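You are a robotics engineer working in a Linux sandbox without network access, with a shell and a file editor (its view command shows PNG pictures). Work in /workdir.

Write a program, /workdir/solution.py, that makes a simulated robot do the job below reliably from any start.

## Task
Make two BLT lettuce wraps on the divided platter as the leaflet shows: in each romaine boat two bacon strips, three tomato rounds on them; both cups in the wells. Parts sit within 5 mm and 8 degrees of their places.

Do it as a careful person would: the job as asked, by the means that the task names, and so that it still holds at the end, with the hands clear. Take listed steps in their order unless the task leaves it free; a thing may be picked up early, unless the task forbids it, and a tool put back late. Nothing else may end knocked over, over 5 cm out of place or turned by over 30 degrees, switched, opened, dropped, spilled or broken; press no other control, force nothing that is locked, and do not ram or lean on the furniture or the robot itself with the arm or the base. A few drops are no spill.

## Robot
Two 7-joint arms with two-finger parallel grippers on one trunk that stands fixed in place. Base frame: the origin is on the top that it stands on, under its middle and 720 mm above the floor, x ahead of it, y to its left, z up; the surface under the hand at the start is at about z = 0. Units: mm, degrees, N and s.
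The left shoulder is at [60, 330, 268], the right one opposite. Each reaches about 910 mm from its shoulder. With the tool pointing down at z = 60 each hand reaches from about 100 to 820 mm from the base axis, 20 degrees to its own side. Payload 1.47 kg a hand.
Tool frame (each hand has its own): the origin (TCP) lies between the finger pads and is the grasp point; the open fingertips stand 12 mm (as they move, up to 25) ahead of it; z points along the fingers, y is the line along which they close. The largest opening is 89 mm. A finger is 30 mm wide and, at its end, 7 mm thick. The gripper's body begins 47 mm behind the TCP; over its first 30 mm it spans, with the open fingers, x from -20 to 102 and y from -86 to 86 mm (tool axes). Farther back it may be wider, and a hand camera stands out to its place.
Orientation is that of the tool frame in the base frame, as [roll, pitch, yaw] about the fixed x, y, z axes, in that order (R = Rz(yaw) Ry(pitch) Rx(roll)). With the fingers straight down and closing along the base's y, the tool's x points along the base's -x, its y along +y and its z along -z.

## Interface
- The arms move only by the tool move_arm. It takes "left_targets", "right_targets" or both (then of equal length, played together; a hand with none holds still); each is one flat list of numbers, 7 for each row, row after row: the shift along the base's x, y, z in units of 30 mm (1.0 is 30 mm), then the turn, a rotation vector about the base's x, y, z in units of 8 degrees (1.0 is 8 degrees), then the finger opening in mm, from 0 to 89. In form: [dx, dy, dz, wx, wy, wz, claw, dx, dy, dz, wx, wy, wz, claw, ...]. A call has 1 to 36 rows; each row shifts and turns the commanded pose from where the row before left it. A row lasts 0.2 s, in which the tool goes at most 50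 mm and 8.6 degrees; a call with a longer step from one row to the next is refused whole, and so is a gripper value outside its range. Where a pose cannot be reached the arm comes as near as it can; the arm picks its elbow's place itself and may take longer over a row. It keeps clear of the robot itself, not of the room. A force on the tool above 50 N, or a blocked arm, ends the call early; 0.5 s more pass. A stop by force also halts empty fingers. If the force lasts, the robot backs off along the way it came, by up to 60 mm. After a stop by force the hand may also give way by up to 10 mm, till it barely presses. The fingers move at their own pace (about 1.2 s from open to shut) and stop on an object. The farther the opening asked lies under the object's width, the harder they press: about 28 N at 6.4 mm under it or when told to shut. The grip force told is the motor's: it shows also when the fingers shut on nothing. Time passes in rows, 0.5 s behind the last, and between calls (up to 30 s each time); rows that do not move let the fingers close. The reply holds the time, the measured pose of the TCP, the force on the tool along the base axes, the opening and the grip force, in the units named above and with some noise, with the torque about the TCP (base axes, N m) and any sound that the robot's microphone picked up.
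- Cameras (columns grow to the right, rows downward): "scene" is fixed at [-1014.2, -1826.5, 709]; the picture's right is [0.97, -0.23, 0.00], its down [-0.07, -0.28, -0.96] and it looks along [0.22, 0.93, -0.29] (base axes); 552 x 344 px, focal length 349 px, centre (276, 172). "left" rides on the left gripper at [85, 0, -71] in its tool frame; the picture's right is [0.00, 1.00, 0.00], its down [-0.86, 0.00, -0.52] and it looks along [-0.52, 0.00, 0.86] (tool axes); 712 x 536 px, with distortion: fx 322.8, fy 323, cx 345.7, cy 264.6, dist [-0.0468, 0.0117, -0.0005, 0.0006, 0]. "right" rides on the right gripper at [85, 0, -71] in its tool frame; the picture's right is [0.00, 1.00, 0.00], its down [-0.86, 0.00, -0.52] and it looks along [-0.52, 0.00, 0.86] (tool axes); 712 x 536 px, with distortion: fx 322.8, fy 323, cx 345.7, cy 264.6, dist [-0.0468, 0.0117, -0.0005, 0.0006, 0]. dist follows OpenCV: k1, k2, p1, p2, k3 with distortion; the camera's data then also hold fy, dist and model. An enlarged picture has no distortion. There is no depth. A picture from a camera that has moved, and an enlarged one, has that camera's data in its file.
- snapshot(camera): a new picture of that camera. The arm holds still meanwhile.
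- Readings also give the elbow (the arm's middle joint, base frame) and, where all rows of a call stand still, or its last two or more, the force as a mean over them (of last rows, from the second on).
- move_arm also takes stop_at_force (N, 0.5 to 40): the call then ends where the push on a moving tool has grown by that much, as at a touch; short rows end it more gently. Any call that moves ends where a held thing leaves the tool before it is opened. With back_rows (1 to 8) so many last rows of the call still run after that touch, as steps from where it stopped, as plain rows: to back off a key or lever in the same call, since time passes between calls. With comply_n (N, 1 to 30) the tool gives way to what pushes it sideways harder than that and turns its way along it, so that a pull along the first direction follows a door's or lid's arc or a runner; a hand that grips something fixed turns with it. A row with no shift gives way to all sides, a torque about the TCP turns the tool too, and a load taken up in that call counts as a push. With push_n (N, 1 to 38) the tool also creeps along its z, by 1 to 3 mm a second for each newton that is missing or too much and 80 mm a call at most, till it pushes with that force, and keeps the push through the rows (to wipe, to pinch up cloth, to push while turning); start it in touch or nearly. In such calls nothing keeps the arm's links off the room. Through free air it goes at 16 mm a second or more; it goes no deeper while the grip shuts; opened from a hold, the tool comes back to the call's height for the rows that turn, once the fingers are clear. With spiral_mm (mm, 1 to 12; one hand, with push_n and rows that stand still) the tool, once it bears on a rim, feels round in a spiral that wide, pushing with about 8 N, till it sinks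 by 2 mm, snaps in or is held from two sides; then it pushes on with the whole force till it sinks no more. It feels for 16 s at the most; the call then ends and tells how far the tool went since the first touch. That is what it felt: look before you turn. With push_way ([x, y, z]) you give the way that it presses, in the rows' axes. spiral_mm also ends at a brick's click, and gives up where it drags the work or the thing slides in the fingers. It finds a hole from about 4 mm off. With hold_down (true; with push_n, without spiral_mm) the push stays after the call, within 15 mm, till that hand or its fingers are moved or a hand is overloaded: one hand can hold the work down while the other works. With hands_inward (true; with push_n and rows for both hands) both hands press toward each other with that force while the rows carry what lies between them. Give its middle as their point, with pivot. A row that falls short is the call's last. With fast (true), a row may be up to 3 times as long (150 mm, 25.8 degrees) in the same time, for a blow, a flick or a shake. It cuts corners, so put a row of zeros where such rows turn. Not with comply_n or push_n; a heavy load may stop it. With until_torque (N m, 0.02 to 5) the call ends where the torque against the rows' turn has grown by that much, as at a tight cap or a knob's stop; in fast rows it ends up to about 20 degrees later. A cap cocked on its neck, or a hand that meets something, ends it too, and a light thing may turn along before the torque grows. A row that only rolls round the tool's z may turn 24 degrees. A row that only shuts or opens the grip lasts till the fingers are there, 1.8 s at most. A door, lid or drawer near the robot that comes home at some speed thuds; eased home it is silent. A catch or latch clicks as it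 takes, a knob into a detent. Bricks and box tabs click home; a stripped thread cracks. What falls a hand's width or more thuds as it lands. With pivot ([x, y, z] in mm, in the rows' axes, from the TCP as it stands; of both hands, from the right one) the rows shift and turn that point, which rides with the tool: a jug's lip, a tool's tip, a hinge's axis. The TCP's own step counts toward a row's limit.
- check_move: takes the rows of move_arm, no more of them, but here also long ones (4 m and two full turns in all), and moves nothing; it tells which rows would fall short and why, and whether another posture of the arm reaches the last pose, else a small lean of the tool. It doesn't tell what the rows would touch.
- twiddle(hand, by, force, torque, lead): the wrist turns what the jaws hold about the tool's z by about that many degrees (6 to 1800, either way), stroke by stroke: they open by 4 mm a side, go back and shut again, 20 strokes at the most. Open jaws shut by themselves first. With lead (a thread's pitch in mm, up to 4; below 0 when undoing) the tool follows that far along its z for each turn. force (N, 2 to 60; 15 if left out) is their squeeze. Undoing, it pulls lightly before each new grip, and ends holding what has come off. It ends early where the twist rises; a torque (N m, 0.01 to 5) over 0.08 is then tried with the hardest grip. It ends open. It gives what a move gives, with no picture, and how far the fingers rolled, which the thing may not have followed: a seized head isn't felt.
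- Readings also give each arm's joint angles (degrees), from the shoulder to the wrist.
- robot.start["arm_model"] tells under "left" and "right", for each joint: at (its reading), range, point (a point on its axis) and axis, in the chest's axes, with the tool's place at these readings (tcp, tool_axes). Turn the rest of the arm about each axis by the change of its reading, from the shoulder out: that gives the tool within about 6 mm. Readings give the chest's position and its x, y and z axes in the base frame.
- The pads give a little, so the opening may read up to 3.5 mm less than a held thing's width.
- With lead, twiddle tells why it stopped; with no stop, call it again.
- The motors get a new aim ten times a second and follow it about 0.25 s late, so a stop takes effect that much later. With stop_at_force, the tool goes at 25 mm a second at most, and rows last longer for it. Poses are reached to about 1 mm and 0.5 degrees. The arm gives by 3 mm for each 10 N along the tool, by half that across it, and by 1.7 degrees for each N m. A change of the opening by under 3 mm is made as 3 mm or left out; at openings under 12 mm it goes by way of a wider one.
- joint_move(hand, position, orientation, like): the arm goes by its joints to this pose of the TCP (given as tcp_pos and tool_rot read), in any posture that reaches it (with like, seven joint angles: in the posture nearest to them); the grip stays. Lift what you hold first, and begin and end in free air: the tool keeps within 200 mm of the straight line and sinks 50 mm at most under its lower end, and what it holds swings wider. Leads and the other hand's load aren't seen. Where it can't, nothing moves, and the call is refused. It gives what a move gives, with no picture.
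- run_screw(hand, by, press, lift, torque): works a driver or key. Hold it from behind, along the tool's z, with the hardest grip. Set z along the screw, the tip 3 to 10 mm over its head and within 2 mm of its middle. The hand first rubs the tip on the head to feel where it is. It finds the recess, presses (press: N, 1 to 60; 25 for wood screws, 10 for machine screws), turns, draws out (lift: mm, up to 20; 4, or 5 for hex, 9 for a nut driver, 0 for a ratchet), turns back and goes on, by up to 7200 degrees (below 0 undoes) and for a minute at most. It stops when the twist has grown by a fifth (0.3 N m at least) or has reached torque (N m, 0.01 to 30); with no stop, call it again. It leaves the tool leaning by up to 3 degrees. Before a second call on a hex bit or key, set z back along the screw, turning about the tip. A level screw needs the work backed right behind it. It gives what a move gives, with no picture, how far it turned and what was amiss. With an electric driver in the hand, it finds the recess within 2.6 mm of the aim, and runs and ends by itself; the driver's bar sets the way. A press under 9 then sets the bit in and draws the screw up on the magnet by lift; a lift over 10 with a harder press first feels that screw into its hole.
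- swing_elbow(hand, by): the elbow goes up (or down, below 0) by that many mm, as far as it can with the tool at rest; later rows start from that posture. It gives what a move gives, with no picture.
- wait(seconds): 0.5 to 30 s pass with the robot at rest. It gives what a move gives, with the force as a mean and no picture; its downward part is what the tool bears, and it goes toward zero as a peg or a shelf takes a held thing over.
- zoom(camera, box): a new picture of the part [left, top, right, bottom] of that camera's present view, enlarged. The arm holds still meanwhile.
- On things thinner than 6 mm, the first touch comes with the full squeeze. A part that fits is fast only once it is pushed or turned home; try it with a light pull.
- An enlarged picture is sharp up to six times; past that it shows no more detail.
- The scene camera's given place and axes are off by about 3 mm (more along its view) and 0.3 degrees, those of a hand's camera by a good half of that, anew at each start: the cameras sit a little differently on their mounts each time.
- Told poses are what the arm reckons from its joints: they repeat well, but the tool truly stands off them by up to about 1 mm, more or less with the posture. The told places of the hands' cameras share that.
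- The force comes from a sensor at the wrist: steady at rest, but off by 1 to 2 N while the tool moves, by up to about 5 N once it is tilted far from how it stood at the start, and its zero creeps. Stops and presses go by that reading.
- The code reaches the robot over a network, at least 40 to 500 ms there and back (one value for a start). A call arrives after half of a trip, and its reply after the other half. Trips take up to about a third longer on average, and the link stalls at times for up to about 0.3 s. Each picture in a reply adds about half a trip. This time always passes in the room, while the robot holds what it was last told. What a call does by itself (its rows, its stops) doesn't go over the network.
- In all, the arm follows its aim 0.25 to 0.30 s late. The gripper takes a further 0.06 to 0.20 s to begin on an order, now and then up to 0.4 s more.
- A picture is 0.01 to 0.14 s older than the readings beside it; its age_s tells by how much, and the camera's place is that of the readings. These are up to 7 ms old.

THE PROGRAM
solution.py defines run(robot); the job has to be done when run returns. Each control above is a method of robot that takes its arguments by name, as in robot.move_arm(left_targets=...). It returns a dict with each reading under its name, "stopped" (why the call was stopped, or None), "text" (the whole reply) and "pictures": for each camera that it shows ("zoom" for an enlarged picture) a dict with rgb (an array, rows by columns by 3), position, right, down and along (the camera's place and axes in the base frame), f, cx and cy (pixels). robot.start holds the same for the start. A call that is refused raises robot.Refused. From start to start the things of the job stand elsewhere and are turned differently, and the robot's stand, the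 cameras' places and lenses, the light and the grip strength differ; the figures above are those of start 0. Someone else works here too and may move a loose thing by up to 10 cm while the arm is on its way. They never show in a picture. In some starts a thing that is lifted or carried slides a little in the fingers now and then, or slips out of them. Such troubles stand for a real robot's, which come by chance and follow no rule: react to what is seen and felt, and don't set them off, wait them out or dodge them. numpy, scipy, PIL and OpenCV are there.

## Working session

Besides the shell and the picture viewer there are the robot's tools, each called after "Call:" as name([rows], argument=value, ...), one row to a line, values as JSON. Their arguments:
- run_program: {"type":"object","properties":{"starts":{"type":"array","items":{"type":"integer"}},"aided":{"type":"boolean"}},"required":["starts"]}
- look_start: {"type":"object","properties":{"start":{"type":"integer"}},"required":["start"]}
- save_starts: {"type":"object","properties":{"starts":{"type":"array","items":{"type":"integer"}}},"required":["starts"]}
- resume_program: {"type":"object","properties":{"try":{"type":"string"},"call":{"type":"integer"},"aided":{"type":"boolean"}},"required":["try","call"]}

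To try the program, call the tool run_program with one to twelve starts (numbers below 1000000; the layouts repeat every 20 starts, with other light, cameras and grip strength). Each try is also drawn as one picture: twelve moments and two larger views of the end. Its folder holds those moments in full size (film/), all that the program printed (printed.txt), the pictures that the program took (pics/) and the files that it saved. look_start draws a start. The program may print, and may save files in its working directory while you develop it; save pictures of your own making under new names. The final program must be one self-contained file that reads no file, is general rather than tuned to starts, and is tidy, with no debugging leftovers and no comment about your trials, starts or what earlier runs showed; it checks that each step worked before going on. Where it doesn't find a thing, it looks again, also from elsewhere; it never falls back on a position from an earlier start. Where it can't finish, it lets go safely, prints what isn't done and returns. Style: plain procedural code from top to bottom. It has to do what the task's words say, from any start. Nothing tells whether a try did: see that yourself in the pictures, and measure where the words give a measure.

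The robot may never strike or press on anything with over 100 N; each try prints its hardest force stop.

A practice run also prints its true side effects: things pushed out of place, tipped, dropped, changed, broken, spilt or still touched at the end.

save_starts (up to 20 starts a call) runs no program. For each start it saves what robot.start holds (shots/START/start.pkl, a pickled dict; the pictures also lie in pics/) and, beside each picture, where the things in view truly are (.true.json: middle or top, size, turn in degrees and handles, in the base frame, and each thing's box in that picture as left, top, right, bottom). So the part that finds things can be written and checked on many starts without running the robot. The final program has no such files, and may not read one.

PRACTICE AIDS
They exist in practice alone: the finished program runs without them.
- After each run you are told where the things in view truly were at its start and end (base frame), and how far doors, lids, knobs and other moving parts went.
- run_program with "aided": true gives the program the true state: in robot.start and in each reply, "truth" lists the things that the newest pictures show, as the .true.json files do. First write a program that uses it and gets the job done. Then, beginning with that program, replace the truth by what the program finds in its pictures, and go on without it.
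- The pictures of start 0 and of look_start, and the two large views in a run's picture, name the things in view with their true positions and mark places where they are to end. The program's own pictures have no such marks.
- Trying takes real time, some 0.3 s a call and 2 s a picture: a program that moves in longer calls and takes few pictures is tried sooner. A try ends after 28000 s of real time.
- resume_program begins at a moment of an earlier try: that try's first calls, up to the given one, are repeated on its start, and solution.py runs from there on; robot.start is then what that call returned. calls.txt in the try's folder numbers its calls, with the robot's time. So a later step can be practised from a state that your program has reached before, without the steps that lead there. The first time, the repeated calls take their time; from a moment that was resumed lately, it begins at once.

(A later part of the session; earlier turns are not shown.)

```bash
    grip_offset = grip_point(kind, pose)[:2] - pose[0][:2]
    points = np.c_[grid.reshape(-1, 2), np.zeros(cost.size)]
    cost[(radius(hand, grid + grip_offset) < CLOSE_IN + 15) | on_platter(hand, points, 40).reshape(cost.shape)] = np.inf
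    note("spot", grid[np.unravel_index(cost.argmin(), cost.shape)], cost.min())  #dev
    return level([*grid[np.unravel_index(cost.argmin(), cost.shape)], 8 + HALF_HEIGHT[kind]], heading_of(pose[1]))


def lower_and_let_go(hand, kind, goal):
    """Lowers the held part till it meets what is under it, whatever height that has."""
    if not move(hand, raised(goal, 8), step=4, touch=3):
        move(hand, raised(goal, -12), step=1, touch=2)
    let_go(hand, kind)


def move_out(hand, kind, held, spot):
    """Lays the held part flat on a spot, from where it can be taken anew."""
    yaw = yaw_of(tool(hand)[1])
    if kind not in LONG:
        yaw += wrap(bearing(hand, spot[0]) - bearing(hand, tool(hand)[0]))
    goal = tool_pose_for(kind, held, spot, yaw)
    carry(hand, kind, held, goal)
    lower_and_let_go(hand, kind, goal)


def set_down(hand, kind, held, aim):
    """Brings the held part to `aim`, a pose on the platter, and lets it go there."""
    def goal():
        pose = tool_pose_for(kind, held, compose(PLATTER[hand], aim), heading_of(PLATTER[hand][1]) + 180)
        # Food is let go just above its bed, so that the fingers stay off the boat's sloping walls.
        tips = {"bacon": 22.5, "tomato": 17}.get(kind, 8)
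        return raised(pose, max(0, tips - lowest_tip(pose, SHUT[kind])))

    carry(hand, kind, held, goal())
    held, view = measure_held(hand, kind, held, IN_HAND_DOUBT)
    if not follow_platter(hand, view):
        note("PLATTER NOT SEEN")  #dev
    move(hand, raised(goal(), 25), raised(goal(), 12), step=10)
    held, _ = measure_held(hand, kind, held, IN_HAND_DOUBT)
    move(hand, raised(goal(), 8), step=4)
    touched = move(hand, raised(goal(), 0 if kind in FLAT else -1.5), step=1.3, touch=2.5)
    note("down", touched, tool(hand)[0] - goal()[0], reading(hand, "force"), reading(hand, "joint angles"))  #dev
    let_go(hand, kind)


# ---------------------------------------------------------------- the job

def plan(first_side):
    """The leaflet's places, in its order: kind, and position from the platter's middle."""
    lanes = [96 * first_side, -96 * first_side]
    places = [("boat", (0, -b, 12)) for b in lanes]
    places += [("bacon", (3, b + side * 14, 4)) for b in lanes for side in (1, -1)]
    places += [("tomato", (a, b, 10)) for b in lanes for a in (3, -38, 44)]
    return places + [("pickle", (52, 0, 15.5)), ("sauce", (-52, 0, 15.5))]


def aim_for(kind, place, done):
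    """Where to set a part: at its place, in line with its boat, and just clear of its neighbours."""
    aim = np.array(place, float)
    for (other_kind, other_place), pose in done.items():
        apart = aim - other_place
        if other_kind == "boat" and kind in FLAT and abs(apart[1]) < 30:
            aim[:2] += (carried(pose, apart) - aim)[:2] / 2
            if kind == "bacon":
                aim[1] += 0.8 * np.sign(apart[1])
    axis, gap = {"bacon": (1, 29.3), "tomato": (0, 42.3)}.get(kind, (0, 0))
    for (other_kind, _), pose in done.items():
        apart = aim - pose[0]
        if other_kind == kind and np.linalg.norm(apart[:2]) < gap:
            aim[axis] += np.sign(apart[axis]) * min(gap - abs(apart[axis]), 2.5)
    return level(aim)


def measure_placed(hand, kind, place):
    """A part's pose on the platter, near its place; None if it isn't there."""
    for ahead, aside in ((15, 0), (-25, -40), (40, 40)):
        spot = carried(PLATTER[hand], [place[0] / 2 + ahead, 0.8 * place[1] + aside, 150])
        rise(hand, 110)
        move(hand, (spot, pointing_down(heading_of(PLATTER[hand][1]) + 180, 10)), opening=89, within=20)
        view = look(hand)
        follow_platter(hand, view)
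        pose, quality = fit(kind, compose(PLATTER[hand], level(place)), [view], [5, 5, 0.5, 3, 3, 5])
        note("placed", kind, relative(PLATTER[hand], pose)[0] - place, heading_of(relative(PLATTER[hand], pose)[1]), tilt_of(pose[1]), quality, off=(kind, pose), true_place=place)  #dev
        if quality > 0.65:
            return relative(PLATTER[hand], pose)
    return None


def sits_well(kind, place, pose):
    if pose is None:
        return False
    turned = abs(heading_of(pose[1])) if kind in LONG else 0
    return np.linalg.norm(pose[0][:2] - place[:2]) < (2.5 if kind == "boat" else 3.8) \
        and turned < (2.5 if kind == "boat" else 6) and tilt_of(pose[1]) < 7


def clear_hand(hand, kind):
    """After a setback: lays down what the hand may still hold, and lifts the hand."""
    if reading(hand, "finger_force") > 1.2 and reading(hand, "gripper_width") > SHUT[kind] - 5:
        pos, rot = tool(hand)
        move(hand, (np.r_[pos[:2], 18], rot), step=1.5, touch=2, within=100)
    if ROBOT[hand] < LET_GO[kind]:
        set_fingers(hand, LET_GO[kind])
    rise(hand, 110, step=15)


def fill_place(hand, kind, place, done):
    """Gets a part of that kind to the place. Returns its pose there, or None if that can't be done."""
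    placed = [pose for (other_kind, _), pose in done.items() if other_kind == kind]
    first_at, tried = None, []
    for _ in range(8):
        try:
            pose, view = find_part(hand, kind, placed, first_at)
            if pose is None:
                return None
            first_at = None
            held = pick_up(hand, kind, pose, view, tried)
            tried.clear()
            if needs_moving_out(hand, kind, pose) and not on_platter(hand, pose[0]):
                move_out(hand, kind, held, free_spot(hand, kind, pose, view))
                continue
            set_down(hand, kind, held, aim_for(kind, place, done))
            pose = measure_placed(hand, kind, place)
            if sits_well(kind, place, pose):
                return pose
            raise Setback(f"the {kind} doesn't sit in its place")
        except Setback as setback:
            print(f"{kind}: {setback}; trying again")
            first_at = np.clip(tool(hand)[0][:2] + [50, 0], [320, -650], [430, 650])
            clear_hand(hand, kind)
    return None


def run(robot):
    ROBOT.update(robot=robot, reply=robot.start, left=89, right=89)
    park("left")
    calibrate("right", find_platter("right"))
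    park("right")
    calibrate("left", PLATTER["right"])
    done, hand = {}, "left"
    for kind, place in plan(1):
        if hand != ("right" if kind in FLAT else "left"):
            park(hand)
            hand = "right" if kind in FLAT else "left"
        pose = fill_place(hand, kind, place, done)
        if pose is None:
            print("not done:", kind, place)
            break
        done[kind, place] = pose
    overview(hand, PLATTER[hand][0][0] + 40, PLATTER[hand][0][1])
    final()  #dev
E
cat > dev.py <<'E'


import pickle as _pk, time as _tm
_D = dict(n=0, truth=[], all={})
_NAME = {'boat': 'romaine boat', 'bacon': 'crisp bacon strip', 'tomato': 'roma tomato round', 'pickle': 'pickle cup', 'sauce': 'special sauce cup', 'platter': 'divided platter'}
def _f(a):
    if isinstance(a, tuple) and len(a) == 2 and np.shape(a[1]) == (3, 3):
        return '%s h%.0f t%.0f' % (_f(a[0]), heading_of(a[1]), tilt_of(a[1]))
    if isinstance(a, (np.ndarray, list)):
        return '[' + ' '.join(('%.1f' if len(a) != 7 else '%.0f') % x for x in a) + ']'
    return '%.2f' % a if isinstance(a, (float, np.floating)) else str(a)
def note(*args, off=None, true_place=None):
    s = '%6.1f #%d ' % (ROBOT['reply']['t'], _D['n']) + ' '.join(_f(a) for a in args)
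    T = [t for t in _D['truth'] if off and t['name'] == _NAME[off[0]]]
    if T:
        t = min(T, key=lambda t: np.linalg.norm(off[1][0] - t['centre']))
        s += ' | err %s t%d' % (_f(off[1][0] - t['centre']), t['tilt'])
        P = [p for p in _D['truth'] if p['name'] == 'divided platter']
        if true_place and P:
            s += ' TRUE %s y%.0f' % (_f(relative(level(P[0]['centre'], P[0]['yaw'] + 90), level(t['centre']))[0] - true_place), t['yaw'])
    open('log.txt', 'a').write(s + '\n')
def keep(o, hand):
    _D['n'] += 1; _D['truth'] = o.get('truth', [])
    p = dict(o['pictures'][hand]); p['rgb'] = cv2.imencode('.png', p['rgb'])[1]
    _pk.dump(dict(pic=p, hand=hand, tool=tool(hand), w=reading(hand, 'gripper_width'), truth=_D['truth'], mount=MOUNT[hand], cast=CAST[hand], platter=PLATTER.get(hand)), open('k%03d.pkl' % _D['n'], 'wb'))
def final():
    note('END cpu %.0f' % _tm.process_time())
_print = print
def print(*a):
    _print(*a); note('PRINT', *a)
E
cat > build.sh <<'E'
#!/bin/bash
cd /workdir
if [ "$1" = final ]; then cat vis.py act.py | grep -v '#dev$' > solution.py; else cat vis.py act.py dev.py $2 > solution.py; fi
python3 -m py_compile solution.py && wc -l solution.py
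E
chmod +x build.sh; ./build.sh; df -h /workdir | tail -1; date
```

```text
977 solution.py
/dev/vda        252G  2.3G   79G   3% /
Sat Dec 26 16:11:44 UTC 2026
```

```bash
cd /workdir && ls && cat vis.py
```

```text
__pycache__
act.py
allt.py
base.py
build.sh
data.py
dev.py
ev.py
ex1.py
ex2.py
ex3.py
ex4.py
ex5.py
ex6.py
ex7.py
ex8.py
ik.py
learn.py
mkcal.py
mont.py
pics
rect.py
runs
shots
solution.py
start0
summ.py
t.py
v
vis.py
"""Two BLT lettuce wraps on the divided platter, as the leaflet shows.

Each hand camera is first calibrated on the empty platter. Then boats, bacon,
tomatoes and cups go to their places in turn: find the part by its colour, fit
its outline, grip it gently, measure it in the hand, set it down, measure it again.

Lengths are in mm, angles in degrees, forces in N. A pose is a pair (position,
rotation matrix). A part's own x runs along its length, a boat's from stem to tip.
"""
import cv2
import numpy as np
from scipy.optimize import least_squares
from scipy.spatial.transform import Rotation


# ---------------------------------------------------------------- geometry

def turn(vector):
    return Rotation.from_rotvec(np.radians(vector)).as_matrix()


def turn_of(rot):
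    return np.degrees(Rotation.from_matrix(rot).as_rotvec())


def wrap(angle):
    return (angle + 180) % 360 - 180


def heading_of(rot):
    return np.degrees(np.arctan2(rot[1, 0] - rot[0, 1], rot[0, 0] + rot[1, 1]))


def tilt_of(rot):
    return np.degrees(np.arccos(min(1.0, abs(rot[2, 2]))))


def level(position, heading=0.0):
    return np.array(position, float), turn([0, 0, heading])


def compose(outer, inner):
    return outer[0] + outer[1] @ inner[0], outer[1] @ inner[1]


def relative(frame, pose):
    return frame[1].T @ (pose[0] - frame[0]), frame[1].T @ pose[1]


def shifted(pose, change):
    return pose[0] + change[:3], turn(change[3:6]) @ pose[1]


def raised(pose, by):
    return pose[0] + [0, 0, by], pose[1]


def carried(pose, points):
    return np.asarray(points, float) @ pose[1].T + pose[0]


def ring(radius, z, count=40):
    angle = np.linspace(0, 2 * np.pi, count, endpoint=False)
    return np.c_[radius * np.cos(angle), radius * np.sin(angle), np.full(count, float(z))]


def slab(length, width, corner, heights):
    arc = ring(corner, 0, 24) @ turn([0, 0, 7.5]).T
    arc[:, :2] += np.sign(arc[:, :2]) * [length / 2 - corner, width / 2 - corner]
    return np.vstack([arc + [0, 0, z] for z in heights])


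# ---------------------------------------------------------------- the things

BOAT_SIDE = np.array([(-97.5, 10.3, -3), (-55, 37, 6), (-30, 41.5, 9.5), (0, 43.8, 11.5), (30, 44.3, 11),
                      (55, 42.8, 11), (70, 39.2, 10.5), (85, 25.7, 9), (98, 9.7, 4),
                      (-96, 10, -13), (-50, 24, -13), (0, 28, -13), (50, 26, -13), (75, 12, -13)])

# Points whose hull gives the edge that the cameras see best; for the cups that is the rim.
SHAPE = {
    "platter": slab(226, 294, 15, [6]),
    "boat": np.vstack([BOAT_SIDE, BOAT_SIDE * [1, -1, 1]]),
    "bacon": slab(106.5, 25.4, 7, [-1.3, 1]),
    "tomato": np.vstack([ring(19, -4), ring(19.9, 0.8), ring(19.3, 4)]),
    "pickle": ring(24, 16.4),
    "sauce": np.vstack([ring(27.6, 16), ring(27.6, 12.6)]),
}
# How ragged that edge is (mm), and how far outside it the colour seems to end (pixels).
RAGGED = {"platter": 0.4, "boat": 1.0, "bacon": 0.6, "tomato": 0.35, "pickle": 0.35, "sauce": 0.35}
HALO = {"platter": 1.4, "boat": -0.3, "bacon": 0.4, "tomato": 0.1, "pickle": -0.3, "sauce": -0.5}
# For the search: colour map, usual height of the middle, headings to try, the bands
# inside and outside the outline that are compared, and the least contrast between them.
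TEMPLATE = {
    "platter": ("platter", 7, range(-88, 90, 4), (2, 8), (2, 8), 0.2),
    "boat": ("boat", 21, range(0, 180, 9), (4, 22), (3, 10), 0.4),
    "bacon": ("meat", 15, range(0, 180, 9), (2, 14), (2, 6), 0.35),
    "tomato": ("flesh", 12, [0], (3, 20), (2, 6), 0.3),
    "pickle": ("olive", 22, [0], (7, 24), (0, 6), 0.3),
    "sauce": ("sauce", 23, [0], (0, 5), (-26, -10), 0.3),
}


# ---------------------------------------------------------------- cameras

MOUNT = {"left": np.zeros(6), "right": np.zeros(6)}  # true mount less the told one
CAST = {"left": np.zeros(3), "right": np.zeros(3)}   # colour cast, as log ratios
CELL = 2.0                                           # mm per cell of a plan view


def tip_ahead(opening):
    """How far the fingertips stand ahead of the TCP."""
    return np.sqrt(55 ** 2 - (opening / 2 - 8.985) ** 2) - 30.04


def in_camera(view, points):
    mount = MOUNT[view["hand"]]
    return ((points - view["camera"][0]) @ view["camera"][1] - mount[:3]) @ turn(mount[3:])


def project(view, points):
    q = in_camera(view, points)
    x, y = np.clip(q[:, :2] / np.maximum(q[:, 2:], 5), -1.8, 1.8).T
    k1, k2, p1, p2, k3 = view["dist"]
    r2 = x * x + y * y
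    gain = 1 + r2 * (k1 + r2 * (k2 + r2 * k3))
    u = x * gain + 2 * p1 * x * y + p2 * (r2 + 2 * x * x)
    v = y * gain + 2 * p2 * x * y + p1 * (r2 + 2 * y * y)
    return np.c_[view["f"] * u + view["cx"], view["fy"] * v + view["cy"]] - 0.5


def blank_out(image, view, points):
    cv2.fillConvexPoly(image, cv2.convexHull(np.round(project(view, points)).astype(np.int32)), 0)


def make_view(picture, hand, tool_pose, opening):
    """A picture with its camera, and the mask of what the gripper doesn't hide."""
    axes = np.array([picture[name] for name in ("right", "down", "along")], float).T
    view = dict(picture, hand=hand, camera=(np.array(picture["position"], float), axes), maps={})
    view["log"] = np.log(cv2.GaussianBlur(picture["rgb"].astype(np.float32), (0, 0), 0.8) + 6)
    free = np.ones(picture["rgb"].shape[:2], np.uint8)
    tip, half = tip_ahead(opening), opening / 2
    finger = [(half - 0.5, tip + 0.5), (half + 9, tip + 0.5), (half + 15, tip - 38), (half - 0.5, tip - 45)]
    link = [(half - 0.5, tip - 38), (half + 14, tip - 41), (half + 27, tip - 56), (8, -75), (66, -75)]
    for side in (-1, 1):
        for part in (finger, link):
            blank_out(free, view, carried(tool_pose, [(x, side * y, z) for x in (-16, 16) for y, z in part]))
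    free[-48:] = 0
    view["free"] = cv2.erode(free, np.ones((5, 5), np.uint8), borderValue=0).astype(np.float32)
    return view


def sample(image, uv):
    uv = uv.astype(np.float32)
    return cv2.remap(image, uv[..., 0], uv[..., 1], cv2.INTER_LINEAR)


def ramp(value, low, high):
    return np.clip((value - low) / (high - low), 0, 1)


def colour_map(view, name):
    """A picture that is high where the colour is that of the named thing."""
    if name not in view["maps"]:
        r, g, b = np.moveaxis(view["log"] - CAST[view["hand"]].astype(np.float32), 2, 0)
        red = r - g - np.maximum(g - b, 0) / 2
        if name == "platter":
            image = 1.5 * ramp(b - r, -0.9, 0.3)
        elif name == "boat":
            image = ramp(np.minimum(g - r + (g - b) / 2, 4 * (g - r)), 0.25, 1.1)
        elif name == "bacon":
            image = ramp(red, 0.0, 0.45)
        elif name == "meat":
            image = ramp(r - g - abs(g - b - 0.05), 0.1, 0.3) * ramp(r - b, 1.0, 0.75)
        elif name == "tomato":
            image = 1.3 * ramp(red, 0.0, 0.8)
        elif name == "flesh":
            image = ramp(np.minimum(r - b, 1.4 * (r - g)), 0.5, 0.85)
        elif name == "pickle":
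            image = -b / 1.5
        elif name == "olive":
            image = ramp(g - b, 0.35, 0.55) * ramp(abs(r - g), 0.25, 0.12)
        elif name == "sauce":
            image = -(r + g + b) / 4
        elif name == "green":
            image = g - r
        else:  # wood
            image = ramp(r - g, 0.04, 0.08)
        view["maps"][name] = image.astype(np.float32)
    return view["maps"][name]


def plan_view(view, height):
    """A grid on a level plane under the camera, its pixels, and where it is in good sight."""
    camera = view["camera"][0]
    reach = 1.3 * (camera[2] - height)
    xs = np.arange(max(60, camera[0] - reach), camera[0] + reach / 2, CELL)
    ys = np.arange(camera[1] - reach, camera[1] + reach, CELL)
    grid = np.stack(np.meshgrid(xs, ys, indexing="ij"), -1)
    uv = project(view, np.c_[grid.reshape(-1, 2), np.full(grid.size // 2, height)]).reshape(grid.shape)
    steep = np.linalg.norm(grid - camera[:2], axis=2) < reach
    return grid, uv, (sample(view["free"], uv) * steep).astype(np.float32)


def depth_inside(kind, heading, margin=16):
    """A plan of the thing: for each cell, how deep it lies inside the outline."""
    half = int((np.linalg.norm(SHAPE[kind][:, :2], axis=1).max() + margin) / CELL)
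    corners = (SHAPE[kind] @ turn([0, 0, heading]).T)[:, 1::-1] / CELL + half
    body = np.zeros((2 * half + 1, 2 * half + 1), np.uint8)
    cv2.fillConvexPoly(body, cv2.convexHull(np.round(corners * 16).astype(np.int32)), 1, shift=4)
    return CELL * (cv2.distanceTransform(body, cv2.DIST_L2, 5) - cv2.distanceTransform(1 - body, cv2.DIST_L2, 5))


def mean_under(image, mask):
    kernel = (mask / mask.sum()).astype(np.float32)
    return cv2.filter2D(image.astype(np.float32), -1, kernel, borderType=cv2.BORDER_CONSTANT)


def clutter_plan(view, height):
    """A plan that is 0 on bare, plain surfaces and 1 on things, edges and what is out of sight."""
    grid, uv, free = plan_view(view, height)
    slopes = np.gradient(cv2.GaussianBlur(sample(view["log"], uv), (0, 0), 0.7), CELL, axis=(0, 1))
    clutter = ramp(np.hypot(*slopes).max(axis=2), 0.025, 0.06)
    for name in ("boat", "meat", "flesh", "olive"):
        clutter = np.maximum(clutter, ramp(sample(colour_map(view, name), uv), 0.3, 0.7))
    return grid, uv, np.maximum(clutter, 1 - free).astype(np.float32)


# ---------------------------------------------------------------- finding and measuring

def stem_first(view, pose):
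    """Turns a boat's rough pose round if its pale stem lies at the wrong end."""
    points = np.array([(x, y, -10) for x in range(45, 85, 4) for y in (-8, -5, 5, 8)])
    green = []
    for end in (1, -1):
        uv = project(view, carried(pose, points * [end, 1, 1]))[None]
        values = sample(colour_map(view, "green"), uv)[sample(view["free"], uv) > 0.9]
        green.append(np.median(values) if len(values) > 8 else 0.18)
    if green[0] < green[1]:
        pose = pose[0], turn([0, 0, 180]) @ pose[1]
    return compose(pose, level([-5, 0, 0]))


def search(kind, view, ignored=()):
    """Rough poses of the things of that kind in one picture, best first."""
    name, height, headings, inner, outer, least = TEMPLATE[kind]
    colour = colour_map(view, name).copy()
    for pose in ignored:
        blank_out(colour, view, carried(pose, SHAPE[kind] * [1.05, 1.12, 1]))
    grid, uv, free = plan_view(view, height + SHAPE[kind][:, 2].max())
    image = sample(colour, uv) * free
    best, best_heading = np.zeros(free.shape), np.zeros(free.shape)
    for heading in headings:
        depth = depth_inside(kind, heading)
        if kind == "boat":
            depth = (depth + depth[::-1, ::-1]) / 2
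        means = []
        for band in ((depth > inner[0]) & (depth <= inner[1]), (-depth > outer[0]) & (-depth <= outer[1])):
            share = mean_under(free, band)
            means.append(np.where(share > 0.6, mean_under(image, band) / np.maximum(share, 0.6), np.nan))
        contrast = np.nan_to_num(means[0] - means[1])
        best_heading[contrast > best] = heading
        best = np.maximum(best, contrast)
    found = []
    while best.max() > least and len(found) < 14:
        cell = np.unravel_index(best.argmax(), best.shape)
        pose = level([*grid[cell], height], best_heading[cell])
        found.append(stem_first(view, pose) if kind == "boat" else pose)
        local = (grid - grid[cell]) @ pose[1][:2, :2]
        best[np.all(abs(local) < 1.7 * SHAPE[kind][:, :2].max(axis=0), axis=2)] = 0
    return found


def outline(view, kind, pose, count):
    """Points along a thing's outline, in its own frame, and the outward directions in the picture."""
    q = in_camera(view, carried(pose, SHAPE[kind]))
    flat = (q[:, :2] / np.maximum(q[:, 2:], 5)).astype(np.float32)
    corners = SHAPE[kind][cv2.convexHull(flat, returnPoints=False)[:, 0]]
    corners = np.vstack([corners, corners[:1]])
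    run = np.r_[0, np.cumsum(np.linalg.norm(np.diff(corners[:, :2], axis=0), axis=1) + 1e-3)]
    at = (np.arange(count) + 0.5) * run[-1] / count
    before, points, after = [np.column_stack([np.interp((at + d) % run[-1], run, c) for c in corners.T])
                             for d in (-1.5, 0, 1.5)]
    along = project(view, carried(pose, after)) - project(view, carried(pose, before))
    return points, along[:, ::-1] * [1, -1] / (np.linalg.norm(along, axis=1, keepdims=True) + 1e-6)


def find_edges(view, kind, pose, reach):
    """Looks up to `reach` mm to both sides of the outline for where the thing's colour ends."""
    points, outward = outline(view, kind, pose, 120 if kind in ("platter", "boat", "bacon") else 72)
    scale = view["f"] / np.maximum(in_camera(view, carried(pose, points))[:, 2], 50)
    uv = project(view, carried(pose, points))
    span = np.maximum(reach * scale, 2.5)[:, None]
    steps = np.arange(-int(2 * span.max()) - 5, int(2 * span.max()) + 6) / 2
    where = uv[:, None] + outward[:, None] * steps[None, :, None]
    profile, free = sample(colour_map(view, kind), where), sample(view["free"], where) > 0.99
    steps, free = steps[3:-3], free[:, :-6] & free[:, 6:]
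    drop = free * (profile[:, :-6] + profile[:, 1:-5] - profile[:, 5:-1] - profile[:, 6:]) / 2
    peak = (drop >= np.roll(drop, 1, 1)) & (drop >= np.roll(drop, -1, 1)) & (abs(steps) < span)
    peak &= np.roll(free, 1, 1) & np.roll(free, -1, 1)
    best = np.argmax(drop * peak * (1 - 0.5 * (steps / span) ** 2), axis=1).clip(1, len(steps) - 2)
    rows = np.arange(len(points))
    before, top, after = drop[rows, best - 1], drop[rows, best], drop[rows, best + 1]
    offset = steps[best] + 0.25 * ((before - after) / np.minimum(before - 2 * top + after, -1e-4)).clip(-1, 1)
    weight = ramp(top, 0.05, 0.2) * peak[rows, best]
    seen = free[:, len(steps) // 2]
    return dict(view=view, points=points[seen], outward=outward[seen], scale=scale[seen],
                uv=(uv + outward * offset[:, None])[seen], weight=weight[seen])


def misses(all_edges, pose, halo):
    """How far, in mm, the edges found lie outside the outline."""
    return np.concatenate([
        (np.sum((e["uv"] - project(e["view"], carried(pose, e["points"]))) * e["outward"], axis=1) - halo) / e["scale"]
        for e in all_edges])


def fit(kind, pose, views, doubt, reaches=(8, 4, 2.5, 2), with_mount=False):
    """Refines a pose by the thing's outline; `doubt` is how far each of its six numbers may be off.

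    With `with_mount` the camera's mount is fitted too. Returns the pose and the
    share of the outline in sight that met an edge.
    """
    doubt = np.r_[doubt, 1.2, [2, 2, 2, 0.2, 0.2, 0.2] if with_mount else []]
    change = np.zeros(len(doubt))
    for reach in reaches:
        edges = [find_edges(view, kind, shifted(pose, change), reach) for view in views]
        weight = np.concatenate([e["weight"] for e in edges])
        if len(weight) < 15:
            return pose, 0.0

        def off(change):
            if with_mount:
                MOUNT[views[0]["hand"]] = change[7:]
            return misses(edges, shifted(pose, change), HALO[kind] + change[6])

        def errors(change):
            scaled = off(change) / max(RAGGED[kind], reach / 5)
            return np.r_[np.sign(scaled) * np.sqrt(np.log1p(scaled ** 2)) * weight / 2, change / doubt]

        change = least_squares(errors, change, x_scale=doubt, max_nfev=8).x
        good = (abs(off(change)) < 2 * RAGGED[kind] + 0.3) & (weight > 0.3)
    return shifted(pose, change), float(good.mean())
```

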